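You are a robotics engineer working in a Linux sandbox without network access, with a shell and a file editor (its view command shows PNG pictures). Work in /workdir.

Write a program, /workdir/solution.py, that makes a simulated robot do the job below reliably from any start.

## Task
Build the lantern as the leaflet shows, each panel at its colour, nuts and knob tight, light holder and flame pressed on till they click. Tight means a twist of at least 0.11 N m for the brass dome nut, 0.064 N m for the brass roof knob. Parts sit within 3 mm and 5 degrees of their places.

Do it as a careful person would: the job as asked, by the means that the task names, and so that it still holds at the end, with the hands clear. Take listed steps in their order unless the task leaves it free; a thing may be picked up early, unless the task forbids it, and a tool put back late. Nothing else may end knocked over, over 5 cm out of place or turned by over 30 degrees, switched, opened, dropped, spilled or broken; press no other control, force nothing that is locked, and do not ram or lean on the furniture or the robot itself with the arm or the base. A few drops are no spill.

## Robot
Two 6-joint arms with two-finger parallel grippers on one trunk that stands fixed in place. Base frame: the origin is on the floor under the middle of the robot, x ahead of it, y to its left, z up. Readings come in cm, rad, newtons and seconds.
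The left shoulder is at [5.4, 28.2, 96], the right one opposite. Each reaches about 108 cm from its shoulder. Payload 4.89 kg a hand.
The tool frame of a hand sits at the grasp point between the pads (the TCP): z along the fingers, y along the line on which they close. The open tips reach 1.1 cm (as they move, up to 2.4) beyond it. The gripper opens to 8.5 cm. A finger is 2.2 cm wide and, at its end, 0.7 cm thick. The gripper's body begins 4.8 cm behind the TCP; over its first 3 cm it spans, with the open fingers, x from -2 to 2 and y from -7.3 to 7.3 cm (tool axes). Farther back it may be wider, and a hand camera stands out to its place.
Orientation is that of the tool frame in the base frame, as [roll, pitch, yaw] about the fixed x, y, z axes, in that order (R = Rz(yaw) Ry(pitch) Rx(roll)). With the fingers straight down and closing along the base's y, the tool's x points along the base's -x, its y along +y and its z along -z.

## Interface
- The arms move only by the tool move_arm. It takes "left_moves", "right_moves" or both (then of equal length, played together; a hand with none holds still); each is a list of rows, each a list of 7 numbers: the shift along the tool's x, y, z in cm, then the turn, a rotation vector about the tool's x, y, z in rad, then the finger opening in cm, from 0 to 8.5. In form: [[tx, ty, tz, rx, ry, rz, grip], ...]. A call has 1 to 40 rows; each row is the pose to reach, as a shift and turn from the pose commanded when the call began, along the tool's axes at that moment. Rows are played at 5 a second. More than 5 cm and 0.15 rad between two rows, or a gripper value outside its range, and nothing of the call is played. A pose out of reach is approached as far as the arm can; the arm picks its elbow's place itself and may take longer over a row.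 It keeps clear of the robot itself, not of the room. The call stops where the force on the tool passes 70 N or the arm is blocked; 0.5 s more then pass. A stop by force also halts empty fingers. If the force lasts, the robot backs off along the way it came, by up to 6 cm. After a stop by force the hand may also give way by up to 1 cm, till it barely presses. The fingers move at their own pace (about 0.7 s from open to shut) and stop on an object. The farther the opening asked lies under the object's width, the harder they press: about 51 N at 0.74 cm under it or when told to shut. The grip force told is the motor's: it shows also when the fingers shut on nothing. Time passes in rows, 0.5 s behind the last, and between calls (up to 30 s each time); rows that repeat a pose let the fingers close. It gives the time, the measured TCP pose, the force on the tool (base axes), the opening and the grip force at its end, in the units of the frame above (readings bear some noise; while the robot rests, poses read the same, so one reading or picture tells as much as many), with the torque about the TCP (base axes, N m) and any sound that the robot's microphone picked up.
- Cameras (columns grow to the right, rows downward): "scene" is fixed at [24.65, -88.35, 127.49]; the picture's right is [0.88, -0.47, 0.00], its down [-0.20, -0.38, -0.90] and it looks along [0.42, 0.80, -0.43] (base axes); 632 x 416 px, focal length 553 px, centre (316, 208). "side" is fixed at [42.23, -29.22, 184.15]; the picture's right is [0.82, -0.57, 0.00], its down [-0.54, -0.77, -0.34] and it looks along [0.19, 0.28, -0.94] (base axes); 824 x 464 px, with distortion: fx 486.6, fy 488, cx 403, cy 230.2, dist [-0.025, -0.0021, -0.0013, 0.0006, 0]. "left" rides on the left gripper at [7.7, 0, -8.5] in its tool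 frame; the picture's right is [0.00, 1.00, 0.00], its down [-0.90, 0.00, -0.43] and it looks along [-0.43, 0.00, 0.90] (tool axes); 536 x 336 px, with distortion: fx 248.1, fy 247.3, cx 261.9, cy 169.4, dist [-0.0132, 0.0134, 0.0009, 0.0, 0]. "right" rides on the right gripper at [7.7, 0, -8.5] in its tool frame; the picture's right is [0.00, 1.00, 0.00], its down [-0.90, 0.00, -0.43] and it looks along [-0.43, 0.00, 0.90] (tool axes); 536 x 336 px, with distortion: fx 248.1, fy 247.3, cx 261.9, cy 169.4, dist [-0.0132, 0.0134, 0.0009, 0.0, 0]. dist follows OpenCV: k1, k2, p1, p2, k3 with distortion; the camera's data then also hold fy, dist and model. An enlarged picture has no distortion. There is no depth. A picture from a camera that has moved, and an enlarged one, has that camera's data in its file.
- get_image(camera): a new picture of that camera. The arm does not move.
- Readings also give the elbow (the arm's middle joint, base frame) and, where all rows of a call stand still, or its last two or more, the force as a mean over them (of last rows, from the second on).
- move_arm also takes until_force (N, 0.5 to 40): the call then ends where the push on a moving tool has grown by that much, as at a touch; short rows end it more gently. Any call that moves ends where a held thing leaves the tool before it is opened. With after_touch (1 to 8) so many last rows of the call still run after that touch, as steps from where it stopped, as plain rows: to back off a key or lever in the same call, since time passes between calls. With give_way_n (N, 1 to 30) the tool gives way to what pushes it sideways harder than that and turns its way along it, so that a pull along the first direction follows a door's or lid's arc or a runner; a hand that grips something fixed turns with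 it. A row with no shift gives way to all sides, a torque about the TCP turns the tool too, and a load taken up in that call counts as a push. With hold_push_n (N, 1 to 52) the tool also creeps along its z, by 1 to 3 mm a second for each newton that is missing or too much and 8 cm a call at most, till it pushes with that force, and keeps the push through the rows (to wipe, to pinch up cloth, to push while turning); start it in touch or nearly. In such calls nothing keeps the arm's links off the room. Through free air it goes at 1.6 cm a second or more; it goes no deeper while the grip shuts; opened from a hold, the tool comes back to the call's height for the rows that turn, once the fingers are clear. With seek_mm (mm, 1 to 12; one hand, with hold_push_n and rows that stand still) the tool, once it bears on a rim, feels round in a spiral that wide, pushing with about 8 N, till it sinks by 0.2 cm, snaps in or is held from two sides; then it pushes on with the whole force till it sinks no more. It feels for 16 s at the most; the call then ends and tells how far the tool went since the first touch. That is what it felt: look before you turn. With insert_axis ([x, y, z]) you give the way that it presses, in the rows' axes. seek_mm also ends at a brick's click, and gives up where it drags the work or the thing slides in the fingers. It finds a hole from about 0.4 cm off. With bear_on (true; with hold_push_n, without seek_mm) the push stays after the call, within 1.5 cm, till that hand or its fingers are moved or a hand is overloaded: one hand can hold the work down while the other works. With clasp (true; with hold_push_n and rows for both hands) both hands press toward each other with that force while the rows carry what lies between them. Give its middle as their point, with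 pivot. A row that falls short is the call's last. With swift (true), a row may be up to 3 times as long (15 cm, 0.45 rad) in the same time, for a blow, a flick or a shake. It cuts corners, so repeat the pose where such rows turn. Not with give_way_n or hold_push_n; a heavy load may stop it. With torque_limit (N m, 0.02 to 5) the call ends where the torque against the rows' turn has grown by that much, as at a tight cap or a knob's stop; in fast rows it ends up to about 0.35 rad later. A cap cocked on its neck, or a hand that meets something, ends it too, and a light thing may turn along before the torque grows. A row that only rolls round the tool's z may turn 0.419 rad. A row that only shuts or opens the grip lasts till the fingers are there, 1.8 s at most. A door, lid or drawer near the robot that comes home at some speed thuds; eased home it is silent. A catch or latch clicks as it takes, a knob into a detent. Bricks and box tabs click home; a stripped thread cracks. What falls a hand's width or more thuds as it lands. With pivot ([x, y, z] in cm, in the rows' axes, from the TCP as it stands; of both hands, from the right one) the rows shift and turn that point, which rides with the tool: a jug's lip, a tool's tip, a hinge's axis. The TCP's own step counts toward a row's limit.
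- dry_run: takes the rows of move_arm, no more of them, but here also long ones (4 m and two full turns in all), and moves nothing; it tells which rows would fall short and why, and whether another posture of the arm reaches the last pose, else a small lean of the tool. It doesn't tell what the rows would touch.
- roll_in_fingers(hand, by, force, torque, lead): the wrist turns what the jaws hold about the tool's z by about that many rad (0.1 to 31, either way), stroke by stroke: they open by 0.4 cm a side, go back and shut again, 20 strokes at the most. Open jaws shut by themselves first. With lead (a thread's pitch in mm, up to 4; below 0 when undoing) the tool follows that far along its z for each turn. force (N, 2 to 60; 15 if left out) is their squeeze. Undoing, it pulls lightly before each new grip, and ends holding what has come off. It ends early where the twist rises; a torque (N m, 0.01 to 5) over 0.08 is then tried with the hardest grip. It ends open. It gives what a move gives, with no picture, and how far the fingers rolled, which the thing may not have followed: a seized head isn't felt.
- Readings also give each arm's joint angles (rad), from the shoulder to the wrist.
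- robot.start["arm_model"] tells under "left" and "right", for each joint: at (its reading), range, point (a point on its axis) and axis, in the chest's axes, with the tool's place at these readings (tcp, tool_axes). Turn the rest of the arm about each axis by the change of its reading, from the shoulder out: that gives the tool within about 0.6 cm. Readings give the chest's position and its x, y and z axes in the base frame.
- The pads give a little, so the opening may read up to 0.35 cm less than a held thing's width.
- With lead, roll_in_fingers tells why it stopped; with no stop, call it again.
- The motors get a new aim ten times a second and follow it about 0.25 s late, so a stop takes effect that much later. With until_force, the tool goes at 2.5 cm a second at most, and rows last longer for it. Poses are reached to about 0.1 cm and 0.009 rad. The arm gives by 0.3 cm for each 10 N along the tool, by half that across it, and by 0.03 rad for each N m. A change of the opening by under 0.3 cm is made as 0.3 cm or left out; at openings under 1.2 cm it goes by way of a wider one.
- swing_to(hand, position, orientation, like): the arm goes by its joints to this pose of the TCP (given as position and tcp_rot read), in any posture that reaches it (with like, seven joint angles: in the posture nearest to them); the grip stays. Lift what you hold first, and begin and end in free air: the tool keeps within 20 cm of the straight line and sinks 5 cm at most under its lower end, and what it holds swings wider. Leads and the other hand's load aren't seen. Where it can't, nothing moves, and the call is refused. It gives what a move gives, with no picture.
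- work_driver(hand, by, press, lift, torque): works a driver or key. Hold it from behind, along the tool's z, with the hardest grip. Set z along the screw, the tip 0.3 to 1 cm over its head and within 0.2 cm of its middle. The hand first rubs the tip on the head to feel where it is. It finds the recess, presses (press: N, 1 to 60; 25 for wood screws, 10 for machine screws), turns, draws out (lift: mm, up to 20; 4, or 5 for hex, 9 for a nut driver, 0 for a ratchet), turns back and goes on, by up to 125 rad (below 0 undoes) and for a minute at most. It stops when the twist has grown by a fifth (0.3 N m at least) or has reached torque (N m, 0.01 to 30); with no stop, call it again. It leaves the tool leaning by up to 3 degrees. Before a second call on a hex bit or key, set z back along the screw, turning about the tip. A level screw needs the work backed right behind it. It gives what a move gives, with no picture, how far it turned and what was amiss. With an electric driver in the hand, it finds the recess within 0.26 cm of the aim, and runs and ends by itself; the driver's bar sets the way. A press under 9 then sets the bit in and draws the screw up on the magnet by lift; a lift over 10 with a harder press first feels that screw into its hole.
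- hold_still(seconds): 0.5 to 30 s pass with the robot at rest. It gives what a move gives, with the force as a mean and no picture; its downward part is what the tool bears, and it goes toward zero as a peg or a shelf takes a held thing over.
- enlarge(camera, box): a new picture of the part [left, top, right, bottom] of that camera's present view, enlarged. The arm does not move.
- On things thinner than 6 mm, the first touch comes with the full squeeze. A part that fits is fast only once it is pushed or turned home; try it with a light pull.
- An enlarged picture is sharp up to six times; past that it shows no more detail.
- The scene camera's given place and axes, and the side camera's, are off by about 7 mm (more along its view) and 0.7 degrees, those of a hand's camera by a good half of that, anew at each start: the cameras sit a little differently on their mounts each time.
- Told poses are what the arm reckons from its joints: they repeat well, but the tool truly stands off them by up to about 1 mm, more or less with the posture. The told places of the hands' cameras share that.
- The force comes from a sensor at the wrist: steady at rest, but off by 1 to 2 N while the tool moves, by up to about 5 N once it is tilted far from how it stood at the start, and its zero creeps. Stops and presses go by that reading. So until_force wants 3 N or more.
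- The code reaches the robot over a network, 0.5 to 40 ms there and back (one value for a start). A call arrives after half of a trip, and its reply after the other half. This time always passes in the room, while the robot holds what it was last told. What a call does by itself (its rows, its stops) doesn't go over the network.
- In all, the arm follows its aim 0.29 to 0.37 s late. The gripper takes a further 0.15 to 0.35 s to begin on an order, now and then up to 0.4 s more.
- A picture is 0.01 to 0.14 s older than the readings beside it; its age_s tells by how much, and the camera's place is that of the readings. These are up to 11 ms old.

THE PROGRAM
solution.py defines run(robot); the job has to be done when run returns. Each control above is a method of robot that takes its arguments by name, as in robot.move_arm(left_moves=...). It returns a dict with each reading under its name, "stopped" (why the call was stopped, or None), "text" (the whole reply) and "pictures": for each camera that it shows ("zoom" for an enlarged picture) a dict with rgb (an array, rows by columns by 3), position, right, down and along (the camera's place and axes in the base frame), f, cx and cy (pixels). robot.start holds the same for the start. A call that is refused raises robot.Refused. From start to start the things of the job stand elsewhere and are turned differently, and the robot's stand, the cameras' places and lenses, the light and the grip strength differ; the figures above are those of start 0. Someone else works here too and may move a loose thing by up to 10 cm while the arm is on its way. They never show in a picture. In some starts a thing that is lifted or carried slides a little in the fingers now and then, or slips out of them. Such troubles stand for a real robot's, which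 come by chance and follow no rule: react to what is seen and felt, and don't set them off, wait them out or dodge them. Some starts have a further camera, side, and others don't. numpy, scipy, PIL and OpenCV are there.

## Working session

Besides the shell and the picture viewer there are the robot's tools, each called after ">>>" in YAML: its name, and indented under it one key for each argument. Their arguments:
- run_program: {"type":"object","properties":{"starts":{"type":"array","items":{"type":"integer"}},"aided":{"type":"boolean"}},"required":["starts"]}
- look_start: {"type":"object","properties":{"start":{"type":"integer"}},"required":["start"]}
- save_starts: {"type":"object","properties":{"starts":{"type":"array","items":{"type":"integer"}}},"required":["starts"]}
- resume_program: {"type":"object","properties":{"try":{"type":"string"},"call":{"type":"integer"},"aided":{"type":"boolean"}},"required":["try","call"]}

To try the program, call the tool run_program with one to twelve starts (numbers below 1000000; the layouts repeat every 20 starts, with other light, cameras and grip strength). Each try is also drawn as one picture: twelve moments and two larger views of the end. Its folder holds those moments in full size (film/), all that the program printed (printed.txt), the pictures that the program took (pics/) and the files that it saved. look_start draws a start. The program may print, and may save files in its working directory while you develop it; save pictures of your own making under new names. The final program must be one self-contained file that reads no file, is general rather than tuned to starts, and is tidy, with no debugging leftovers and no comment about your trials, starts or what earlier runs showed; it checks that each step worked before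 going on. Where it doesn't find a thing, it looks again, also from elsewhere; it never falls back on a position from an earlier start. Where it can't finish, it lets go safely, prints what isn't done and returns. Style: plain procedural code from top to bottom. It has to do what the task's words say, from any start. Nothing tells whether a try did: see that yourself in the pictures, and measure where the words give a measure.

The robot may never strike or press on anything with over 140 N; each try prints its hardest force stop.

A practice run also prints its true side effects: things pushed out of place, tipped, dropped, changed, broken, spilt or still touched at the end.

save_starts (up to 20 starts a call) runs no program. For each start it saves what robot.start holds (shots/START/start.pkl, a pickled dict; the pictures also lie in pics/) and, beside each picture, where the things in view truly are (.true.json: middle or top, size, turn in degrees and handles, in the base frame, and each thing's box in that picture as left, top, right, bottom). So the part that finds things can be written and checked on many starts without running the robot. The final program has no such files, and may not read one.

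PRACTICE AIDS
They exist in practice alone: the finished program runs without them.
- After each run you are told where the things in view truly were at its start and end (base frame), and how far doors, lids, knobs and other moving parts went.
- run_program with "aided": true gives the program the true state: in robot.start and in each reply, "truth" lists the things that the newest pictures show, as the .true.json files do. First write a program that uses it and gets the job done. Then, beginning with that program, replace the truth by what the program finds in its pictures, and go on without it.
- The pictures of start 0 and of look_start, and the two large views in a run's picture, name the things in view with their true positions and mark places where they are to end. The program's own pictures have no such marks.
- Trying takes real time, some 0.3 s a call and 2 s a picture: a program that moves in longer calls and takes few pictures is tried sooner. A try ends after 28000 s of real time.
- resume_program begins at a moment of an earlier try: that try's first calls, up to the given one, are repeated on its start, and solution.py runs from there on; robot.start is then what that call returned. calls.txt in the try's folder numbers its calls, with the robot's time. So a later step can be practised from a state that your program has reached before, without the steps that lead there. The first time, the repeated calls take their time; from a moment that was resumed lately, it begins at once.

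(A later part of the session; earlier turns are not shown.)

```bash
cd /workdir && grep -v " meas \| fit " runs/032_start3/log.txt | tail -62 | head -30 | cut -c1-330; tail -22 runs/032_start3/res.txt | head -10 | cut -c1-200; grep -n -A42 "^def play" src/motion.py | head -120
```

```text
 633 1003.9    move r {} [ 57.04 -14.9  101.24] F [-1.5 -1.1 -1. ] w 8.53 | right hand out of reach, approached as far as the arm can: row 3 (row 3: joint 6 at its end (1 is at the shoulder); short by 0.4 cm and 0.122 rad)
 634 1003.9 back_off
 636 1006.2    move r {} [ 57.09 -14.85 102.85] F [-1.8 -0.6 -1.1] w 8.53 | right hand out of reach, approached as far as the arm can: row 2 (row 2: joint 4 at its end (1 is at the shoulder); short by 1.0 cm and 0.07 rad)
 637 1007.0    move r {} [ 57.13 -14.72 103.26] F [-2.2 -0.6 -1.5] w 8.53 | right hand out of reach, approached as far as the arm can: row 1 (row 1: joint 4 at its end (1 is at the shoulder); short by 0.9 cm and 0.07 rad)
 637 1007.0 !! back_off the right hand did not get where it was sent
 637 1007.0 back_off
 639 1009.0    move r {} [ 57.22 -14.54 103.56] F [-2.  -1.  -1.5] w 8.53 | right hand out of reach, approached as far as the arm can: row 1 (row 1: joint 4 at its end (1 is at the shoulder); short by 0.8 cm and 0.07 rad)
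 640 1009.8    move r {} [ 57.25 -14.47 103.87] F [-2.2 -1.1 -1.1] w 8.53 | right hand out of reach, approached as far as the arm can: row 1 (row 1: joint 4 at its end (1 is at the shoulder); short by 0.8 cm and 0.07 rad)
 640 1009.8 !! back_off the right hand did not get where it was sent
 640 1009.8 back_off
 642 1011.8    move r {} [ 57.39 -14.39 104.2 ] F [-1.9 -0.3 -1.6] w 8.53 | right hand out of reach, approached as far as the arm can: row 1 (row 1: joint 4 at its end (1 is at the shoulder); short by 0.8 cm and 0.07 rad)
 643 1012.6    move r {} [ 57.44 -14.31 104.57] F [-1.5 -0.1 -1.5] w 8.53 | right hand out of reach, approached as far as the arm can: row 1 (row 1: joint 4 at its end (1 is at the shoulder); short by 0.8 cm and 0.07 rad)
 643 1012.6 !! back_off the right hand did not get where it was sent
 643 1012.6 back_off
 645 1014.6    move r {} [ 57.51 -14.2  104.87] F [-1.7 -0.4 -1.6] w 8.53 | right hand out of reach, approached as far as the arm can: row 1 (row 1: joint 4 at its end (1 is at the shoulder); short by 0.7 cm and 0.07 rad)
 646 1015.5    move r {} [ 57.56 -14.08 105.17] F [-2.  -0.5 -0.9] w 8.53 | right hand out of reach, approached as far as the arm can: row 1 (row 1: joint 4 at its end (1 is at the shoulder); short by 0.7 cm and 0.07 rad)
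 646 1015.5 !! back_off the right hand did not get where it was sent
 646 1015.5 back_off
 648 1017.5    move r {} [ 57.64 -13.9  105.46] F [-2.1 -0.8 -0.8] w 8.53 | right hand out of reach, approached as far as the arm can: row 1 (row 1: joint 4 at its end (1 is at the shoulder); short by 0.7 cm and 0.07 rad)
 649 1018.3    move r {} [ 57.68 -13.83 105.74] F [-1.8 -1.1 -1.2] w 8.53 | right hand out of reach, approached as far as the arm can: row 1 (row 1: joint 4 at its end (1 is at the shoulder); short by 0.7 cm and 0.07 rad)
 649 1018.3 !! back_off the right hand did not get where it was sent
 649 1018.3 back_off
 651 1020.3    move r {} [ 57.81 -13.77 105.92] F [-2.  -0.6 -1.2] w 8.53 | right hand out of reach, approached as far as the arm can: row 1 (row 1: joint 4 at its end (1 is at the shoulder); short by 0.6 cm and 0.052 rad)
 652 1021.1    move r {} [ 57.86 -13.7  106.26] F [-1.9 -0.6 -1.2] w 8.53 | right hand out of reach, approached as far as the arm can: row 1 (row 1: joint 4 at its end (1 is at the shoulder); short by 0.6 cm and 0.052 rad)
 652 1021.1 !! back_off the right hand did not get where it was sent
 652 1021.1 back_off
 654 1023.1    move r {} [ 57.89 -13.59 106.47] F [-1.8 -0.5 -0.8] w 8.53 | right hand out of reach, approached as far as the arm can: row 1 (row 1: joint 4 at its end (1 is at the shoulder); short by 0.6 cm and 0.052 rad)
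 655 1023.9    move r {} [ 57.98 -13.41 106.83] F [-2.  -0.8 -1.2] w 8.53 | right hand out of reach, approached as far as the arm can: row 1 (row 1: joint 4 at its end (1 is at the shoulder); short by 0.5 cm and 0.052 rad)
 655 1023.9 !! back_off the right hand did not get where it was sent
 655 1023.9 back_off
 658 r n9  move [-0.1  -0.09  5.57] err mm [  1.1    1.8  -53.82] rot mrad [-260.  450.   -4.] F [-2.5 -0.2 -1.8] w 8.53 0N 
 659 r n3  move [0. 0. 0.] err mm [0.1 0.  0.1] rot mrad [0. 0. 0.] F [-2.4 -0.5 -1.5] w 8.53 0N 
 660 r n9  move [0.   0.   5.71] err mm [  0.9    0.8  -53.76] rot mrad [-268.  474.  -10.] F [-2.  -0.9 -0.9] w 8.53 0N 
 661 r n9  move [-0.09 -0.08  5.38] err mm [  1.5    1.8  -51.86] rot mrad [-272.  467.  -11.] F [-1.9 -0.6 -1. ] w 8.53 0N 
 662 r n3  move [0. 0. 0.] err mm [-0.1  0.  -0.1] rot mrad [1. 0. 0.] F [-2.1 -0.7 -1.2] w 8.53 0N 
 663 r n9  move [0.   0.   5.22] err mm [  0.8    1.8  -49.96] rot mrad [-262.  469.    1.] F [-2.2 -0.7 -0.9] w 8.53 0N 
 664 r n9  move [-0.08 -0.18  5.  ] err mm [  1.3    2.9  -47.86] rot mrad [-265.  462.   -2.] F [-1.9 -1.1 -1. ] w 8.53 0N 
 665 r n3  move [0. 0. 0.] err mm [ 0.   0.1 -0.1] rot mrad [0. 0. 0.] F [-1.7 -0.8 -0.9] w 8.53 0N 
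 666 r n8  move [0.   0.   4.19] err mm [  0.5    0.7  -40.31] rot mrad [-240.  424.    1.] F [-2.1 -0.8 -1.4] w 8.53 0N 
 667 r n8  move [-0.05 -0.07  4.03] err mm [  0.4    0.6  -39.21] rot mrad [-242.  416.   -2.] F [-1.9 -0.7 -0.9] w 8.53 0N 
77:def play(hand, poses, **options):
78-    """One move_arm call through these poses. Keeps track of the pose that is commanded afterwards."""
79-    start = S['aim', hand]
80-    steps = [inv(start) @ T for T in poses]
81-    rows = [[float(x) for x in (*D[:3, 3], *rotvec(D[:3, :3]), S['grip', hand])] for D in steps]
82-    reply = note(S['robot'].move_arm(**{hand + '_moves': rows}, **options))
83-    now, aim = tcp(hand), poses[-1]
84-    way = aim[:3, 3] - start[:3, 3]
85-    if reply['stopped'] and norm(way) > 1e-3:
86-        aim = frame(start[:3, 3] + unit(way) * ((now[:3, 3] - start[:3, 3]) @ unit(way)), aim[:3, :3])
87-    if norm(now[:3, 3] - aim[:3, 3]) > (0.15 if norm(force(hand)) < 2.5 and not options else 0.6):
88-        aim = frame(now[:3, 3], aim[:3, :3])
89-    S['aim', hand] = now if norm(rotvec(now[:3, :3].T @ aim[:3, :3])) > 0.04 else aim
90-    if 'left the tool' in (reply['stopped'] or ''):
91-        S['aim', hand] = now
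92-        loser = OTHER[hand] if OTHER[hand] + ' hand' in reply['stopped'] else hand
93-        if S['held', loser]:
94-            raise Trouble('the %s slipped out of the fingers' % part_with(loser))
95-        return play(hand, poses[int(np.argmin([norm((T - now)[:3, 3]) for T in poses])):], **options)     # it was only touched
96-    return reply
97-
98-
99-def part_with(hand):
100-    """Notes that the load has left the hand, and where. Returns its name."""
101-    kind, H = S['held', hand]
102-    S['held', hand], S['last'] = None, tcp(hand) @ H
103-    return kind
104-
105-
106-def go(hand, *targets, grip=None, step=4.0, wary=False):
107-    """Moves through free air, by straight lines, from target to target. A wary hand goes slowly and stops at a touch."""
108-    if grip is not None:
109-        S['grip', hand] = grip
110-    poses = [S['aim', hand]]
111-    for T in targets:
112-        poses += between(hand, poses[-1], T, min(step, 2.5) if S['held', hand] else step, 0.14) + [T]
113-    poses = poses[1:]
114-    while poses:
115-        turned = [norm(rotvec(S['aim', hand][:3, :3].T @ T[:3, :3])) > 2.9 for T in poses[:40]]
116-        n = turned.index(True) if any(turned) else len(turned)
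117-        reply = play(hand, poses[:n], until_force=10.0) if wary else play(hand, poses[:n])
118-        if reply['stopped']:
119-            raise Trouble('the %s hand was stopped on its way: %s' % (hand, reply['stopped']))
```

```bash
cd /workdir && sed -n 1,76p src/motion.py; sed -n 119,140p src/motion.py; python3 lg.py 032_start3 600 634 | grep -v " meas \| fit " | cut -c1-260; awk '$1>=622 && $1<=637' runs/032_start3/res.txt | cut -c1-170
```

```text
# ---------------------------------------------------------------- the arms

OTHER = {'left': 'right', 'right': 'left'}
ARM_SPAN, WRIST_SIDE, WRIST_OFFSET, HAND_LENGTH, ROLL_LIMIT = 81.7, 13.4, 10.0, 24.2, 2.97


def note(reply):
    S['now'] = reply
    S['clicked'] = S['clicked'] or 'snap' in reply['text']
    return reply


def tcp(hand):
    now = S['now']
    return frame(now[hand + '_position'], Rotation.from_euler('xyz', now[hand + '_tcp_rot']).as_matrix())


def opening(hand):
    return S['now'][hand + '_gripper_width']


def force(hand):
    return vec(*S['now'][hand + '_force'])


def tip_reach(width):
    """How far the fingertips stand beyond the TCP at this opening."""
    return float(np.interp(width, (0, 1.5, 3, 4, 5, 6, 7, 8.5), (2.36, 2.40, 2.31, 2.22, 2.08, 1.87, 1.6, 1.06)))


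def finger_shapes(width):
    """Convex pieces, in tool axes, that cover both fingers."""
    tip, y = tip_reach(width), width / 2
    pad = box(1.15, (y, y + 0.9), (tip - 3.9, tip + 0.05))
    link = np.r_[box(1.8, (y, y + 3.0), (tip - 4.5, tip - 3.6)), box(1.9, (0.5, 7.0), (-8, -7))]
    return [piece * (1, side, 1) for piece in (pad, link) for side in (1, -1)]


def posture(hand, T):
    """For a tool pose: the reach that the arm has left, its heading, the wrist's roll, and where its lowest joints are."""
    side = 1 if hand == 'right' else -1
    wrist = T[:3, 3] - HAND_LENGTH * T[:3, 2] - S['shoulder', hand]
    heading = bearing(wrist) - side * np.arcsin(min(1.0, WRIST_SIDE / norm(wrist[:2])))
    across = level(heading + QUARTER)
    axis = np.cross(T[:3, 2], across)
    joint = wrist - WRIST_OFFSET * unit(axis)
    inward, back = side * T[:3, 2] @ across, max(0.0, -T[:3, 2] @ level(heading))
    sound = inward < 0.85 and np.hypot(min(0.0, inward) / 0.6, back / 0.75) < 1      # beyond this the wrist may flip over
    slack = ARM_SPAN - np.hypot(joint @ level(heading), joint[2]) if sound else -10.0
    roll = np.arctan2(-axis @ T[:3, 1], -axis @ T[:3, 0])
    return slack, heading, roll, S['shoulder', hand] + [joint, joint - side * WRIST_SIDE * across]


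def reachable(hand, *poses, spare=0.3):
    return all(slack > spare and abs(roll) < ROLL_LIMIT for slack, _, roll, _ in (posture(hand, T) for T in poses))


def swing_and_yaw(T):
    axis = np.cross(-UP, T[:3, 2])
    swing = axis * np.arctan2(norm(axis), -T[2, 2]) / max(norm(axis), 1e-9)
    return swing, bearing(-rot(-swing) @ T[:3, 0])


def between(hand, A, B, step, turn):
    """Poses along the straight way from A to B; the wrist rolls the way round that its joint allows."""
    (swing_a, yaw_a), (swing_b, yaw_b) = swing_and_yaw(A), swing_and_yaw(B)
    allowed = sum(posture(hand, B)[1:3]) - sum(posture(hand, A)[1:3])
    spin = allowed + wrap(yaw_b - yaw_a - allowed)
    n = int(np.ceil(max(1.0, norm(B[:3, 3] - A[:3, 3]) / step, (abs(spin) + norm(swing_b - swing_a)) / turn)))
    return [frame(A[:3, 3] + t * (B[:3, 3] - A[:3, 3]),
                  rot(swing_a + t * (swing_b - swing_a)) @ down((0, 0, 0), yaw_a + t * spin)[:3, :3])
            for t in np.arange(1, n + 1) / n]


            raise Trouble('the %s hand was stopped on its way: %s' % (hand, reply['stopped']))
        poses = poses[n:]
    if norm(tcp(hand)[:3, 3] - targets[-1][:3, 3]) > 0.5:
        play(hand, between(hand, S['aim', hand], targets[-1], 2.0, 0.14)[:39] + [targets[-1]])
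    if norm(tcp(hand)[:3, 3] - targets[-1][:3, 3]) > 1.5:
        raise Trouble('the %s hand did not get where it was sent' % hand)


def begin(robot):
    S.clear()
    S.update(robot=robot, built=[], done=[], things={}, around=[], last=None, tried=[], attempt=0, clicked=False)
    start = note(robot.start)
    for hand in OTHER:
        S['aim', hand], S['grip', hand], S['held', hand] = tcp(hand), 8.5, None
        S['shoulder', hand] = vec(*start['chest position']) + start['arm_model'][hand]['point'][0]
        S['lens', hand] = as_view(hand, start['pictures'][hand])
        S['mount', hand] = inv(tcp(hand)) @ S['lens', hand]['told']
        S['fix', hand] = np.eye(4)
 600 943.0 LIE
 600 943.0 examined holder q 1.85 [65.72 -9.51 75.36] yaw -2.6 tilt 180.0
 600 943.0 take holder
 600 943.0 grip right [64.34 -9.51 76.46] z [0.64 0. -0.76] x [-0.76 0. -0.64] w 4.5 5.9
 608 951.9 move r {u3.0} [64.55 -9.55 76.54] F [2.3 -1.4 -1.4] w 5.9 | 
 610 955.5 move r {u25.0} [64.54 -9.56 79.48] F [2.5 -0.9 -3.2] w 4.43 | 
 610 955.5 set_down right
 611 955.5 hold #395 r holder fits 6 sh 0.10 d [0.91 -0. 1.09] rot [-0. -0.01 -0.]
 611 955.5 free_place right
 619 972.5 -> free_place [58.53 -9.84 76.82] yaw 71.8 tilt 80.2
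 621 980.5 bring right 0
 622 980.5 hold #401 r holder fits 6 sh 0.31 d [-1.87 0. 1.07] rot [0. 0. -0.]
 624 981.6 hold #407 r holder fits 6 sh 0.40 d [-0.9 0. 0.51] rot [0.01 -0.01 -0.]
 625 982.7 -> bring [57.67 -12.46 80.96] yaw 71.5 tilt 119.2
 626 987.5 move r {u3.0} [57.75 -12.47 78.47] F [-0.5 -0.9 -2.3] w 4.43 | 
 628 989.9 locate holder
 631 1001.7 move r {} [56.92 -15.22 101.04] F [-1.5 -0.6 -1.5] w 5.69 | right hand out of reach, approached as far as the arm can: row 6 (row 6: joint 4 at its end (1 is at the shoulder); short by 0.2 cm and 0.07 rad)
 632 1002.7 move r {} [56.92 -15.13 101.67] F [-1.3 -0.7 -0.8] w 5.69 | right hand out of reach, approached as far as the arm can: row 2 (row 2: joint 4, 6 at its end (1 is at the shoulder); short by 0.2 cm and 0.052 rad)
 633 1003.9 move r {} [57.04 -14.9 101.24] F [-1.5 -1.1 -1.] w 8.53 | right hand out of reach, approached as far as the arm can: row 3 (row 3: joint 6 at its end (1 is at the shoulder); short by 0.4 cm and 0.122 rad)
 634 1003.9 back_off
 623 r n2  move [ 0.    0.01 -0.34] err mm [ 0.49 -0.39  0.06] rot mrad [ 3. -3.  5.] F [-0.5 -1.2 -2.3] w 4.43 42N 
 625 r n2  move [-0.01 -0.01  1.02] err mm [ 0.73 -0.34 -0.07] rot mrad [-2. -2.  3.] F [-0.9 -1.2 -3.1] w 4.43 42N 
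 626 r n21 move [ 0.  0. -5.] err mm [ 0.83 -0.14  0.13] rot mrad [-2. -3.  2.] F [-0.5 -0.9 -2.3] w 4.43 43N {'until_force': 3.0}
 627 r n3  move [0. 0. 0.] err mm [ 0.83 -0.14  0.13] rot mrad [-2. -3.  2.] F [-0.6 -0.5 -1.4] w 5.69 0N 
 628 r n2  move [-0.97 -2.9   2.21] err mm [ 0.72 -0.15 -0.22] rot mrad [-2. -3.  2.] F [-0.8 -0.1 -2.2] w 5.69 0N 
 629 r n22 move [0.   0.   9.01] err mm [0.42 0.35 0.08] rot mrad [-0. -1. -0.] F [-1.7 -0.6 -1.9] w 5.69 0N 
 630 r n22 move [0.   0.   9.01] err mm [ 0.62 -0.15 -0.32] rot mrad [-2. -5. -4.] F [-1.7 -0.5 -1.6] w 5.69 0N 
 631 r n10 move [0.   0.   3.69] err mm [  2.22   1.35 -13.28] rot mrad [130. 426.  52.] F [-1.5 -0.6 -1.5] w 5.69 0N 
 632 r n5  move [-0.22 -0.13  1.33] err mm [ 2.22  2.25 -6.98] rot mrad [ 64. 280.  31.] F [-1.3 -0.7 -0.8] w 5.69 0N 
 633 r n31 move [ 1.74  5.4  -5.91] err mm [-16.2  -51.67  54.84] rot mrad [ -338. -2077.  1685.] F [-1.5 -1.1 -1. ] w 8.53 0N 
 635 r n3  move [0. 0. 0.] err mm [ 0.1 -0.1  0.1] rot mrad [-0. -2. -0.] F [-1.6 -1.  -1. ] w 8.53 0N 
 636 r n10 move [ 0.    0.   11.77] err mm [   0.5     0.5  -101.64] rot mrad [-304.  538.   10.] F [-1.8 -0.6 -1.1] w 8.53 0N 
 637 r n9  move [-0.05 -0.05 10.16] err mm [  0.9    1.8  -97.54] rot mrad [-309.  532.   10.] F [-2.2 -0.6 -1.5] w 8.53 0N 
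```

```bash
cd /workdir && grep -h TRIAL runs/029_start*/log.txt | head -3 | cut -c1-200; grep -h TRIAL runs/02[0-9]_start*/log.txt | grep -E "along -?3" | cut -c1-60,100-200 | head -30; for s in 1 6 8 3; do echo == $s; grep -hE "DROPPED|LIE|RECOV|GAVE|examined holder|!! (take|check)" runs/032_start$s/log.txt | cut -c1-110 | sed 's/examined holder/ex/; s/  */ /g' | head -0; done; grep -hE "DROPPED|LIE|RECOV|GAVE|examined holder|!! (take|check)" runs/032_start6/log.txt | cut -c1-110 | sed 's/examined holder/ex/; s/  */ /g'
```

```text
 360  653.9 TRIAL scoop l t 0.55 slope 0.20 hi 76.7 gap 3.8 d 2.1 tipz 74.50 F[ 0. -1.  3.] | shut 1.52 F[-0. -1. 11.] | up 0.28 => OK w 0.28
 503  971.7 TRIAL scoop l t 0.70 slope 0.19 hi 76.9 gap 3.2 d 2.8 tipz 74.41 F[-3. -2. -3.] | shut 1.24 F[-5. -2.  3.] | up 0.28 => OK w 0.28
 709 1434.1 TRIAL scoop l t 0.40 slope 0.12 hi 75.5 gap 3.5 d 1.0 tipz 74.56 F[-0. -1.  2.] | shut 0.00 F[-0. -1.  2.] | up 0.00 => FAIL the fingers did not close on the yellow
 114  233.9 TRIAL push 16 along 3 run 0.8 over 0.02 l w 8.67 w 8.67
 128  268.2 TRIAL push 6 along 3 run 1.3 over 0.02 l w 8.55 L
 164  347.0 TRIAL push 16 along 3 run 0.8 over 0.02 l w 8.64 w 8.64
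 111  234.7 TRIAL push 22 along 3 run 0.8 over 0.02 l w 8.64 w 8.64
 360  663.0 TRIAL push 38 lean 0.00 extra 0.9 along -3 near  75.76 | w 8.68 73.82 75.41 F[-22.   3.  34.] | w 8.80 74.03 74.84 F[-12.   4.  38.] | w 8.64 74.42 7
 627 1191.1 TRIAL push 18 lean 0.00 extra 0.9 along -3 near  76.16 | w 8.68 73.82 75.61 F[ 7. -8. 17.] | w 8.68 74.19 75.15 F[ 3. -6. 20.] | w 8.64 74.37 75.23 F
 677 1290.9 TRIAL push 28 lean 0.00 extra 0.2 along 3 near 1 75.85 | w 8.36 73.67 74.88 F[-6.  8. 29.] | w 8.76 74.20 74.15 F[ 1. -3. 29.] | w 8.64 74.54 74.34 F
 707 1350.9 TRIAL push 28 lean 0.25 extra 0.2 along -3 near 3 75.56 | w 8.56 74.18 75.03 F[-6.  7. 25.] | w 8.76 74.40 74.17 F[-4.  2. 27.] | w 8.60 74.52 74.35 
 742 1417.4 TRIAL push 18 lean 0.00 extra 0.9 along -3 near 3 75.56 | w 8.56 74.61 75.38 F[-0.  8. 17.] | w 8.60 74.54 74.20 F[-1.  9. 19.] | w 8.56 74.55 74.30 
1097 2145.8 TRIAL push 38 lean 0.00 extra 0.2 along -3 near  76.99 | w 8.40 73.57 76.06 F[-4.  9. 36.] | w 8.64 74.51 75.28 F[-3. -2. 42.] | w 8.56 74.85 75.42 F
 573 1092.9 TRIAL push 28 lean 0.00 extra 0.9 along 3 near 076.28 | w 8.67 73.92 75.73 F[  0. -14.  26.] | w 8.67 74.50 75.17 F[-0. -6. 31.] | w 8.64 74.77 75.27
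 609 1161.2 TRIAL push 18 lean 0.00 extra 0.2 along 3 near 0 76.07 | w 8.53 74.21 75.44 F[-3.  7. 18.] | w 8.77 74.46 74.36 F[-2.  0. 19.] | w 8.60 74.51 74.44 F
 709 1382.6 TRIAL push 28 lean 0.00 extra 0.9 along -3 near  75.71 | w 8.57 74.16 75.48 F[-13.   9.  27.] | w 8.67 74.10 74.12 F[-10.   9.  28.] | w 8.67 74.14 7
 802 1600.9 TRIAL push 28 lean 0.00 extra 0.9 along 3 near -0 75.35 | w 8.60 74.10 75.00 F[-9. -8. 27.] | w 8.60 74.13 74.26 F[-1. -6. 29.] | w 8.57 74.40 74.33 
 487  926.2 TRIAL push 38 lean 0.25 extra 0.2 along 3 near 077.29 | w 8.51 73.31 76.44 F[ -4. -18.  34.] | w 8.60 74.05 76.07 F[-3. -5. 41.] | w 8.57 74.16 76.09
 678 1319.7 TRIAL push 28 lean 0.25 extra 0.9 along -3 near  78.67 | w 8.32 73.33 76.98 F[-5.  5. 24.] | w 8.80 73.96 75.89 F[ 1.  4. 30.] | w 8.77 74.13 75.96 F
 710 1382.6 TRIAL push 18 lean 0.25 extra 0.9 along -3 near  78.40 | w 8.32 73.38 76.94 F[ 0.  7. 17.] | w 8.80 74.16 76.07 F[-1. -2. 19.] | w 8.71 74.39 76.15 F
 745 1466.3 TRIAL push 38 lean 0.25 extra 0.9 along 3 near 078.60 | w 8.15 72.80 76.50 F[-4. 14. 33.] | w 8.68 73.65 75.41 F[-0.  5. 38.] | w 8.68 73.69 75.46 F[
 838 1670.5 TRIAL push 28 lean 0.00 extra 0.9 along -3 near  76.83 | w 8.51 74.01 76.13 F[-4.  7. 18.] | w 8.68 74.52 74.87 F[ 1.  2. 28.] | w 8.64 74.75 74.96 F
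 949 1891.2 TRIAL push 38 lean 0.25 extra 0.9 along -3 near  76.41 | w 8.28 73.32 75.32 F[-10.  14.  36.] | w 8.80 74.14 74.52 F[-1.  3. 41.] | w 8.68 74.48 74.8
 482  892.6 TRIAL push 18 lean 0.00 extra 0.9 along 3 near 175.31 | w 8.56 74.05 75.14 F[-8.  7. 16.] | w 8.60 74.02 74.08 F[-3.  4. 18.] | w 8.56 74.09 74.12 F[
 836 1649.8 TRIAL push 18 lean 0.25 extra 0.2 along -3 near  75.49 | w 8.60 74.01 75.30 F[-5.  9. 17.] | w 8.64 74.01 74.13 F[-2.  6. 18.] | w 8.64 74.01 74.14 F
1123 2294.6 TRIAL push 28 lean 0.00 extra 0.9 along 3 near 078.81 | w 8.28 73.27 77.27 F[-6. -8. 22.] | w 8.36 73.58 75.22 F[-5. -3. 25.] | w 8.40 73.77 75.43 F[
 881 1758.3 TRIAL push 28 lean 0.00 extra 0.9 along 3 near 075.80 | w 8.68 73.83 75.41 F[-4. 14. 26.] | w 8.68 74.07 74.71 F[-4.  9. 28.] | w 8.64 74.14 74.75 F[
 916 1825.3 TRIAL push 38 lean 0.25 extra 0.9 along -3 near  76.62 | w 8.36 73.54 75.46 F[  6. -11.  40.] | w 8.68 74.43 74.64 F[-9.  2. 45.] | w 8.55 74.70 74.7
 968 1928.6 TRIAL push 38 lean 0.00 extra 0.2 along -3 near  76.91 | w 8.68 73.84 76.49 F[-10.  17.  33.] | w 8.64 73.97 75.08 F[-6. 14. 36.] | w 8.60 73.99 75.3
1061 2120.9 TRIAL push 18 lean 0.00 extra 0.9 along 3 near 075.89 | w 8.68 73.84 75.47 F[ 1. 10. 19.] | w 8.68 74.06 74.74 F[ 1.  5. 20.] | w 8.64 74.09 74.78 F[
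1094 2184.3 TRIAL push 18 lean 0.00 extra 0.2 along 3 near 075.94 | w 8.55 74.11 75.77 F[-1.  9. 19.] | w 8.64 74.04 74.65 F[ 2.  3. 19.] | w 8.64 74.03 74.65 F[
 460  820.1 TRIAL push 18 lean 0.00 extra 0.9 along -3 near  76.59 | w 8.55 74.09 76.45 F[-6.  8. 16.] | w 8.61 74.00 75.03 F[-2.  6. 17.] | w 8.61 74.01 75.12 F
 555 1024.6 TRIAL push 28 lean 0.25 extra 0.2 along -3 near 68 75.55 | w 8.57 74.09 74.91 F[-5. 14. 27.] | w 8.67 74.05 74.05 F[-6. 15. 30.] | w 8.64 74.17 74.07
== 1
== 6
== 8
== 3
 41 83.1 ex q 1.86 [ 74.79 -29.49 74.74] yaw 0.4 tilt 0.0
 58 107.6 DROPPED holder [ 68.48 -25.71 85.9 ]
 73 131.5 ex q 1.65 [ 68.35 -25.29 75.12] yaw -2.5 tilt 13.2
 82 147.6 RECOVERED holder attempt 1
 96 168.4 LIE
 96 168.4 ex q 1.84 [ 67.39 -17.39 75.46] yaw 0.1 tilt 180.0
 102 174.6 !! take the holder is no longer where it was seen
 116 196.0 ex q 0.00 [ 67.39 -17.39 75.68] yaw 0.1 tilt 180.0
 122 206.0 ex q 1.85 [68.17 -8.8 74.08] yaw -3.6 tilt 0.0
 130 219.9 RECOVERED holder attempt 1
 144 238.5 ex q 1.83 [67.18 -8.78 74.1 ] yaw 0.4 tilt 0.0
 156 257.9 DROPPED holder [ 73.1 -32.81 82.15]
 172 283.7 ex q 1.81 [ 72.95 -32.44 74.77] yaw 2.3 tilt 0.0
 177 293.4 !! take something is in the way of the fingers at the holder
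 190 313.3 ex q 1.83 [ 72.96 -32.42 74.71] yaw -2.1 tilt 0.0
 198 327.8 RECOVERED holder attempt 2
 213 346.9 ex q 1.85 [ 74.97 -32.4 74.74] yaw 2.2 tilt 0.0
 218 351.4 !! take something is in the way of the fingers at the holder
 231 371.2 ex q 1.85 [ 74.96 -32.39 74.72] yaw 3.0 tilt 0.0
 243 397.6 DROPPED holder [ 77.76 -24.69 84.17]
 260 425.6 ex q 1.43 [ 78.81 -23.46 74.39] yaw -0.9 tilt 0.0
 264 434.5 !! take the holder is no longer where it was seen
 277 453.0 ex q 1.41 [ 78.79 -23.45 74.42] yaw 2.7 tilt 0.0
 281 463.7 !! take the holder is no longer where it was seen
 294 481.8 ex q 1.41 [ 78.81 -23.45 74.35] yaw 0.4 tilt 0.0
 300 495.4 !! take the holder lies where no hand can take it
 314 519.0 ex q 1.44 [ 77.95 -23.6 74.41] yaw -0.9 tilt 0.0
 323 537.8 RECOVERED holder attempt 5
 339 561.9 LIE
 339 561.9 ex q 1.84 [ 75.12 -33.27 76.12] yaw 1.1 tilt 180.0
 347 570.6 !! take something is in the way of the fingers at the holder
 361 592.5 ex q 1.84 [ 75.14 -33.26 74.67] yaw 0.4 tilt 0.0
 370 607.7 RECOVERED holder attempt 1
 384 625.7 ex q 1.83 [ 75.13 -33.28 74.77] yaw 2.9 tilt 0.0
 397 645.0 DROPPED holder [ 74.85 -33.78 84.18]
 412 669.9 ex q 1.84 [ 74.82 -33.82 74.77] yaw -0.8 tilt 0.0
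 418 680.9 !! take something is in the way of the fingers at the holder
 431 700.9 ex q 1.86 [ 74.82 -33.8 74.74] yaw -1.6 tilt 0.0
 440 717.1 RECOVERED holder attempt 2
 454 736.5 ex q 1.85 [ 74.82 -32.81 74.71] yaw -1.0 tilt 0.0
 470 761.8 DROPPED holder [ 74.62 -30.52 83.66]
 487 788.6 ex q 1.82 [ 73.94 -27.33 74.75] yaw -0.1 tilt 0.0
 498 808.1 RECOVERED holder attempt 1
 513 829.9 LIE
 513 829.9 ex q 1.83 [ 74.93 -32.32 76.09] yaw -0.3 tilt 180.0
 538 871.6 ex q 1.81 [ 74.57 -30.52 74.72] yaw 1.2 tilt 0.0
 550 884.7 RECOVERED holder attempt 0
 564 902.6 ex q 1.82 [ 75.55 -32.48 74.71] yaw -0.6 tilt 0.0
 574 917.5 DROPPED holder [ 68.52 -25.1 79.7 ]
 589 942.1 ex q 1.68 [ 68.49 -25.08 75.22] yaw 3.4 tilt 13.4
 599 959.3 RECOVERED holder attempt 1
 614 980.1 ex q 1.85 [ 74.42 -32.12 74.75] yaw -2.1 tilt 0.0
 626 1001.9 DROPPED holder [ 77.84 -23.68 87.56]
 642 1029.0 ex q 1.46 [ 78.33 -22.47 74.63] yaw -1.9 tilt 9.2
 650 1045.5 !! check_hold the holder does not sit in the fingers as it should
 654 1050.1 !! check_hold the holder does not sit in the fingers as it should
 672 1072.5 ex q 1.84 [ 75.07 -33.69 74.76] yaw 0.8 tilt 0.0
 680 1086.5 RECOVERED holder attempt 3
 695 1105.5 LIE
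 695 1105.5 ex q 1.85 [ 75.08 -33.65 76.1 ] yaw 2.5 tilt 180.0
 720 1146.8 ex q 1.57 [ 74.38 -29.71 74.66] yaw 0.2 tilt 0.0
 728 1155.8 RECOVERED holder attempt 0
 743 1175.1 ex q 1.85 [ 75.34 -32.7 74.81] yaw 0.8 tilt 0.0
 753 1190.1 DROPPED holder [ 69.65 -28.1 81.35]
 769 1216.3 ex q 1.31 [ 70.45 -27.74 75.6 ] yaw -124.2 tilt 46.4
 775 1227.5 !! take the holder is no longer where it was seen
 789 1252.0 ex q 1.31 [ 70.42 -27.76 75.71] yaw -124.9 tilt 46.7
 795 1263.1 !! take the holder is no longer where it was seen
 809 1287.6 ex q 1.33 [ 70.43 -27.77 75.62] yaw -118.9 tilt 45.0
 819 1307.8 RECOVERED holder attempt 3
 834 1331.7 ex q 1.84 [ 74.67 -27.7 74.76] yaw -3.9 tilt 0.0
 847 1354.7 DROPPED holder [ 70.06 -24.62 82.04]
 862 1379.8 ex q 1.82 [ 70.11 -24.52 75.19] yaw -0.9 tilt 0.0
 871 1395.0 RECOVERED holder attempt 1
 886 1416.0 LIE
 886 1416.0 ex q 1.84 [ 75.13 -32.45 76.09] yaw 0.5 tilt 180.0
```

```bash
cd /workdir; python3 lg.py 032_start9 60 740 | grep -E "!!|GAVE|LAID|examined|grip |drag|nudge|put_|set_down|free_place \[|hand_over|thud" | cut -c1-150 | head -90
```

```text
 74 140.7 examined post q 1.75 [74.75 11.95 74.01] yaw -178.8 tilt 0.0
 74 140.7 grip right [74.75 11.95 84.17] z [0. 0. -1.] x [-1. -0.02 0.] w 2.2 3.6
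 90 164.2 !! hover the post has slid in the fingers
 90 164.2 !! put_post the post has slid in the fingers
 93 167.9 put_post
 99 176.3 set_down right
 100 176.3 -> free_place [72.75 9.94 74.6] yaw -179.7 tilt 0.2
 114 197.7 examined post q 1.75 [72.71 9.93 73.98] yaw -178.4 tilt 0.0
 114 197.7 grip right [72.71 9.93 84.13] z [0. 0. -1.] x [-1. -0.03 0.] w 2.2 3.6
 122 211.9 set_down right
 123 211.9 -> free_place [71.71 9.92 74.6] yaw 180.0 tilt 0.0
 136 230.8 examined post q 1.74 [71.72 9.93 74.01] yaw -178.6 tilt 0.0
 136 230.8 grip right [71.72 9.93 84.17] z [0. 0. -1.] x [-1. -0.02 0.] w 2.2 3.6
 144 246.0 set_down right
 145 246.0 -> free_place [70.72 9.93 74.6] yaw 180.0 tilt 0.0
 158 264.7 examined post q 1.75 [70.72 9.95 74.] yaw -178.4 tilt 0.0
 158 264.7 grip right [70.72 9.95 84.16] z [0. 0. -1.] x [-1. -0.03 0.] w 2.2 3.6
 165 278.7 set_down right
 166 278.7 -> free_place [70.72 9.94 74.6] yaw -179.9 tilt 0.0
 179 297.7 examined post q 1.68 [70.73 9.97 74.03] yaw -177.9 tilt 0.0
 179 297.7 grip right [70.73 9.97 84.19] z [0. 0. -1.] x [-1. -0.04 0.] w 2.2 3.6
 187 312.7 set_down right
 188 312.7 -> free_place [71.73 9.97 74.6] yaw -180.0 tilt 0.1
 193 317.6 GAVE UP post0 step time
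 193 317.6 set_down right
 199 327.8 -> free_place [64.9 -37.15 74.6] yaw -179.7 tilt 0.2
 210 343.6 put_post
 222 366.5 examined post q 1.86 [66.5 27.74 74.57] yaw 1.1 tilt 0.0
 222 366.5 grip left [66.5 27.74 84.73] z [0. 0. -1.] x [-1. -0.02 0.] w 2.2 3.6
 231 380.7 set_down left
 232 380.7 -> free_place [65.5 11.74 74.6] yaw 0.1 tilt 0.0
 251 411.2 examined post q 1.81 [65.73 11.87 73.99] yaw 0.7 tilt 0.0
 251 411.2 grip right [65.73 11.87 84.15] z [0. 0. -1.] x [1. 0.01 0.] w 2.2 3.6
 287 477.0 put_post
 299 498.1 examined post q 1.82 [75.61 20.92 74.54] yaw 0.8 tilt 0.0
 299 498.1 grip left [75.61 20.92 84.7] z [0. 0. -1.] x [-1. -0.01 0.] w 2.2 3.6
 311 515.0 set_down left
 312 515.0 -> free_place [71.61 9.92 74.6] yaw 0.1 tilt 0.0
 326 538.8 examined post q 1.83 [71.74 9.97 73.94] yaw 1.5 tilt 0.0
 326 538.8 grip right [71.74 9.97 84.09] z [0. 0. -1.] x [-1. -0.03 0.] w 2.2 3.6
 361 595.5 put_post
 374 619.5 examined post q 1.84 [66.73 20.74 74.61] yaw 92.2 tilt 0.0
 374 619.5 grip right [66.73 20.74 84.77] z [0. 0. -1.] x [-1. -0.04 0.] w 2.2 3.6
 418 703.0 examined blue q 0.00 [92.97 33.97 74.44] yaw 108.0 tilt 72.8
 422 712.1 examined blue q 1.02 [86. 43.76 80.07] yaw 0.9 tilt 90.5
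 426 721.2 examined blue q 0.00 [93.15 47.05 74.45] yaw 99.0 tilt 90.0
 434 742.5 examined blue q 0.50 [88.59 38.72 74.48] yaw -178.1 tilt 26.0
 438 751.6 examined blue q 1.25 [84.56 38.05 74.58] yaw -178.9 tilt 4.6
 438 751.6 grip left [85.38 38.03 84.82] z [-0.08 0. -1.] x [0.02 -1. -0.] w 0.3 1.7
 445 767.9 hand_over left False
 463 812.3 LAID blue [84.49 24.11 75.]
 470 823.9 examined blue q 1.69 [92.19 23.96 75.81] yaw 2.6 tilt 92.8
 470 823.9 grip left [91.31 27.6 77.18] z [-0.07 -0.52 -0.85] x [-0.99 0.14 -0.] w 3.03219192863394 4.43219192863394
 481 853.1 hand_over left False
 502 901.8 LAID blue [83.62 23.32 75.]
 509 916.4 examined blue q 1.67 [83.72 29.11 75.4] yaw -8.0 tilt 90.3
 513 925.5 examined blue q 1.67 [83.72 29.12 75.36] yaw -10.4 tilt 90.1
 513 925.5 grip left [86.54 28.52 77.13] z [-0.29 -0.43 -0.85] x [0.83 -0.56 -0.] w 2.5215578078456864 3.9215578078456863
 523 954.9 !! take the fingers did not close on the blue
 541 989.1 examined blue q 1.68 [83.46 28.47 75.08] yaw -18.2 tilt 89.8
 541 989.1 grip left [86.06 26.96 77.03] z [-0.1 -0.38 -0.92] x [0.97 -0.26 -0.] w 2.969748351306706 4.369748351306706
 552 1019.0 !! take the fingers did not close on the blue
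 569 1052.1 examined blue q 1.65 [83.23 27.5 75.1] yaw -14.6 tilt 90.1
 569 1052.1 grip left [85.78 25.89 77.04] z [-0.11 -0.37 -0.92] x [0.96 -0.29 0.] w 2.9974514495683096 4.39745144956831
 569 1052.1 drag blue
 574 1069.2 -> drag 1.0
 574 1069.2 !! take the blue lies where no hand can take it
 589 1098.7 examined blue q 1.70 [85.44 28. 75.13] yaw -12.7 tilt 90.2
 589 1098.7 grip left [88.2 27.1 76.98] z [-0.15 -0.5 -0.85] x [0.96 -0.28 -0.] w 2.092603098597716 3.492603098597716
 599 1127.4 !! take the fingers did not close on the blue
 618 1162.8 examined blue q 1.65 [85.41 27.97 75.11] yaw -13.1 tilt 90.2
 618 1162.8 grip left [88.18 27.07 76.99] z [-0.15 -0.5 -0.85] x [-0.96 0.28 -0.] w 2.0853105291564944 3.4853105291564943
 627 1186.8 !! take the fingers did not close on the blue
 646 1219.5 examined blue q 1.69 [85.38 27.66 75.14] yaw -16.8 tilt 90.0
 646 1219.5 grip left [87.91 25.99 77.04] z [-0.11 -0.37 -0.92] x [0.96 -0.29 -0.] w 3.086544578805629 4.4865445788056295
 646 1219.5 drag blue
 651 1237.0 -> drag 1.0
 651 1237.0 !! take the blue lies where no hand can take it
 671 1271.8 examined blue q 1.70 [86.11 29.99 75.12] yaw -16.7 tilt 90.0
 672 1271.8 grip left [88.65 28.37 77.04] z [-0.11 -0.37 -0.92] x [0.96 -0.29 0.] w 3.0191453465906064 4.419145346590606
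 682 1300.0 !! take the fingers did not close on the blue
 701 1336.8 examined blue q 1.68 [85.82 29.15 75.16] yaw -7.8 tilt 90.4
 707 1356.6 examined blue q 1.68 [85.8 29.17 75.14] yaw -18.3 tilt 90.0
 711 1365.5 examined blue q 1.70 [85.84 29.15 75.21] yaw -10.6 tilt 90.3
 715 1374.5 examined blue q 1.70 [85.87 29.18 75.13] yaw -26.2 tilt 89.7
 721 1394.0 examined blue q 1.66 [85.81 29.16 75.09] yaw -22.8 tilt 89.7
 725 1402.9 examined blue q 1.69 [85.86 29.19 75.13] yaw -22.2 tilt 89.8
 732 1428.3 examined blue q 1.64 [85.8 29.18 75.19] yaw -2.8 tilt 90.9
 736 1437.4 examined blue q 1.68 [85.87 29.18 75.13] yaw -15.5 tilt 90.1
 739 1462.5 !! TIME UP
```

View /workdir/runs/032_start9/film.png

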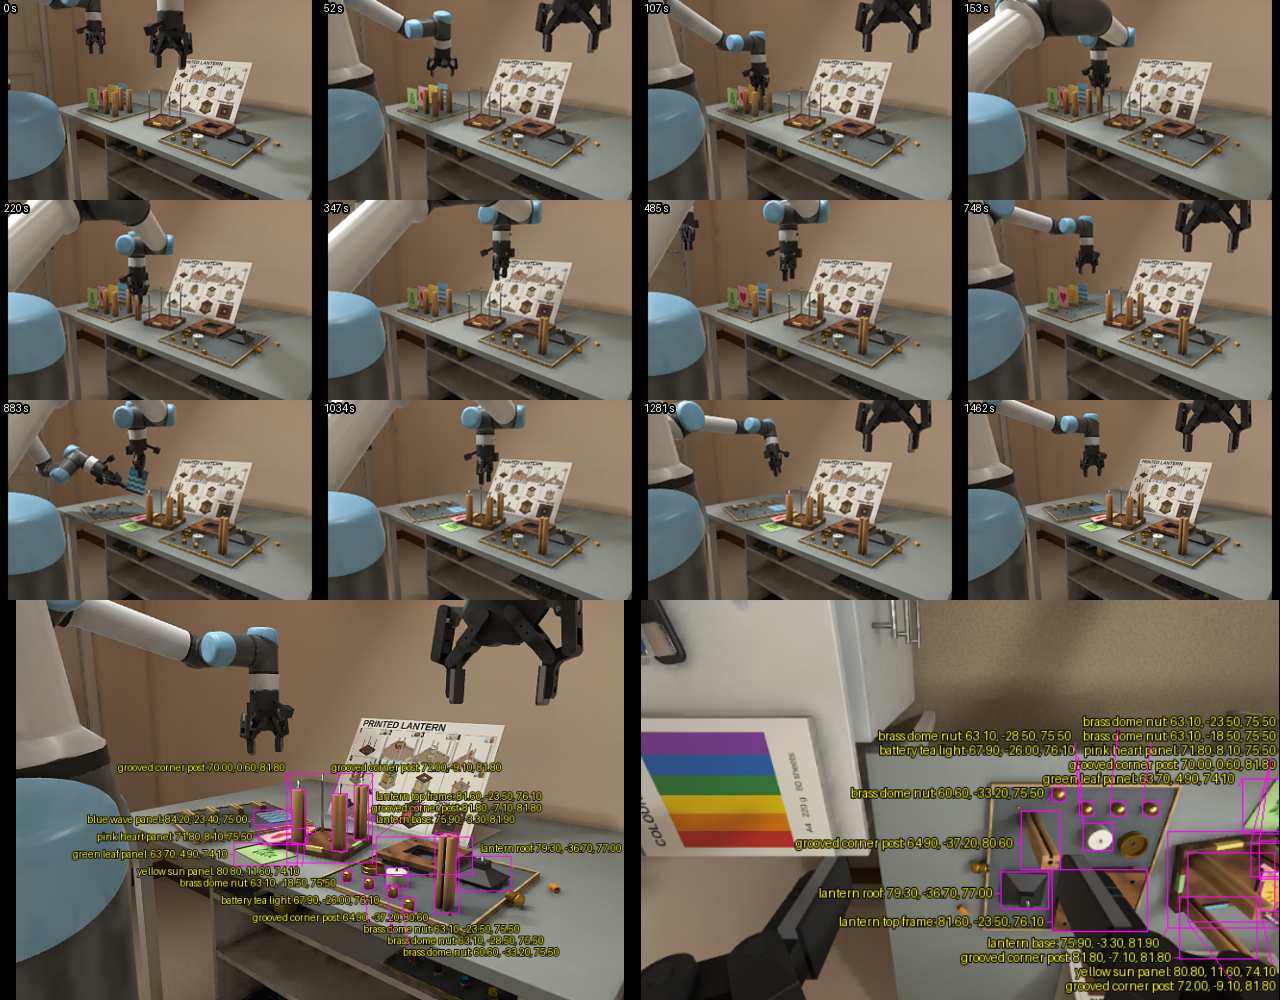

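```bash
cd /workdir && python3 lg.py 032_start9 470 484 | grep -v " meas \| fit " | cut -c1-220; awk '$1>=473 && $1<=484' runs/032_start9/res.txt | cut -c1-170;  awk '($1>=519 && $1<=523) || ($1>=595 && $1<=599)' runs/032_start9/res.txt | cut -c1-170; ls runs/032_start9/pics | awk -F_ '$1>=466 && $1<=600' | tr '\n' ' '
```

```text
 470 823.9 strip identify kept up -0.05
 470 823.9 examined blue q 1.69 [92.19 23.96 75.81] yaw 2.6 tilt 92.8
 470 823.9 take blue
 470 823.9 grip left [91.31 27.6 77.18] z [-0.07 -0.52 -0.85] x [-0.99 0.14 -0.] w 3.03219192863394 4.43219192863394
 473 837.7 move l {u10.0} [91.42 28.87 79.28] F [-0.6 -0.4 -0.3] w 4.51 | 
 476 842.3 move l {u3.0} [91.22 27.71 77.32] F [-0.8 -0.8 -0.3] w 4.48 | s15 TOUCH
 481 853.1 move l {u25.0} [90.69 23.7 89.12] F [-1.3 -1. -1.4] w 0.31 | 
 481 853.1 hand_over left False
 481 853.1 meeting [72.27 8.75 95.05] takes [-0. 0.3 -0.96] gives [0.48 -0.71 -0.51] tips [0. 1.2 8.01] views 1
 473 l n5  move [  0.     0.   -15.38] err mm [-0.7   0.37  0.65] rot mrad [-2. -2.  6.] F [-0.6 -0.4 -0.3] w 4.51 0N {'until_force': 10.0}
 475 l n2  move [-0.05  0.05  0.  ] err mm [-0.91  0.63  0.45] rot mrad [-2. -2.  6.] F [-0.5 -0.6 -0.6] w 4.48 0N 
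 476 l n15 move [-0.21 -1.49 -2.46] err mm [-0.07  3.16  5.65] rot mrad [ 0. -2.  6.] F [-0.8 -0.8 -0.3] w 4.48 0N {'until_force': 3.0}
 477 l n7  move [-0.14 -0.99  0.1 ] err mm [-0.42  0.02 -0.35] rot mrad [-2. -2.  7.] F [-1.1 -0.9 -1.3] w 4.51 0N 
 478 l n3  move [0. 0. 0.] err mm [0.48 0.52 1.85] rot mrad [-8.  3. 13.] F [ 0.7 -0.8  2.1] w 0.92 42N 
 479 l n14 move [-0.48 -3.02  8.71] err mm [-0.55 -0.58 -2.15] rot mrad [-1.  5.  3.] F [-1.7 -0.5 -1.3] w 0.31 36N 
 480 l n3  move [0. 0. 0.] err mm [0.1 0.  0. ] rot mrad [-1.  5.  3.] F [-1.7 -0.6 -1.2] w 0.31 37N 
 481 l n7  move [0. 0. 3.] err mm [ 0.4 -0.1  0.3] rot mrad [-1.  7.  3.] F [-1.3 -1.  -1.4] w 0.31 37N {'until_force': 25.0}
 482 l n6  move [ 0.    0.   11.51] err mm [ 0.8  -0.2   0.46] rot mrad [-1.  5.  3.] F [-0.3 -1.2 -0.9] w 0.31 36N 
 483 l n22 move [-22.    -6.61   0.  ] err mm [ 1.19 -0.98  1.56] rot mrad [3. 6. 1.] F [-0.1 -1.6 -2. ] w 0.31 37N 
 484 l n6  move [  0.     0.   -10.31] err mm [ 1.19 -0.68  1.29] rot mrad [3. 6. 1.] F [-0.3 -2.1 -1.2] w 0.31 37N 
 519 l n14 move [-0.79 -1.16 -2.29] err mm [ 3.67  5.42 12.29] rot mrad [-4.  0.  3.] F [-1.  -0.5 -0.1] w 3.95 0N {'until_force': 3.0}
 520 l n7  move [-0.56 -0.83  0.1 ] err mm [ 0.1  -0.22 -0.06] rot mrad [-4.  0.  3.] F [-0.8  0.2 -0.9] w 3.95 0N 
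 521 l n3  move [0. 0. 0.] err mm [ 0.1  -0.32 -0.06] rot mrad [3. 7. 3.] F [-0.8 -0.1 -0.5] w 0.00 34N 
 522 l n15 move [-1.68 -2.48 10.86] err mm [-0.07 -0.68  0.52] rot mrad [4. 6. 3.] F [-1.3 -0.3 -1.7] w 0.00 34N 
 523 l n3  move [0. 0. 0.] err mm [ 0.03 -0.68  0.42] rot mrad [3. 7. 3.] F [-1.4 -0.4 -1.7] w 0.00 34N 
 595 l n12 move [-0.33 -1.15 -1.95] err mm [ 1.91  8.47 12.93] rot mrad [1. 3. 2.] F [-0.1 -1.  -0.1] w 3.53 0N {'until_force': 3.0}
 596 l n7  move [-0.28 -0.96  0.1 ] err mm [-0.66  0.87  0.27] rot mrad [-0.  4.  3.] F [-0.5 -1.4 -0.6] w 3.53 0N 
 597 l n3  move [0. 0. 0.] err mm [-0.66  0.87  0.27] rot mrad [-0.  4.  3.] F [-0.4 -1.3 -0.8] w 0.00 32N 
 598 l n14 move [-0.84 -2.88  9.7 ] err mm [-0.75  0.66 -0.12] rot mrad [1. 2. 3.] F [-1.4 -0.7 -1.2] w 0.00 31N 
 599 l n3  move [0. 0. 0.] err mm [-0.85  0.66 -0.22] rot mrad [-0.  4.  3.] F [-1.7 -0.7 -1.3] w 0.00 31N 
467_zoom.json 467_zoom.png 469_zoom.json 469_zoom.png 471_zoom.json 471_zoom.png 473_zoom.json 473_zoom.png 476_zoom.json 476_zoom.png 479_zoom.json 479_zoom.png 481_zoom.json 481_zoom.png 484_zoom.json 484_zoom.png 486_zoom.json 486_zoom.png 489_zoom.json 489_zoom.png 502_zoom.json 502_zoom.png 504_zoom.json 504_zoom.png 517_zoom.json 517_zoom.png 519_zoom.json 519_zoom.png 524_zoom.json 524_zoom.png 538_zoom.json 538_zoom.png 540_zoom.json 540_zoom.png 558_zoom.json 558_zoom.png 560_zoom.json 560_zoom.png 562_zoom.json 562_zoom.png 564_zoom.json 564_zoom.png 569_zoom.json 569_zoom.png 584_zoom.json 584_zoom.png 587_zoom.json 587_zoom.png 592_zoom.json 592_zoom.png 594_zoom.json 594_zoom.png 598_zoom.json 598_zoom.png 
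```

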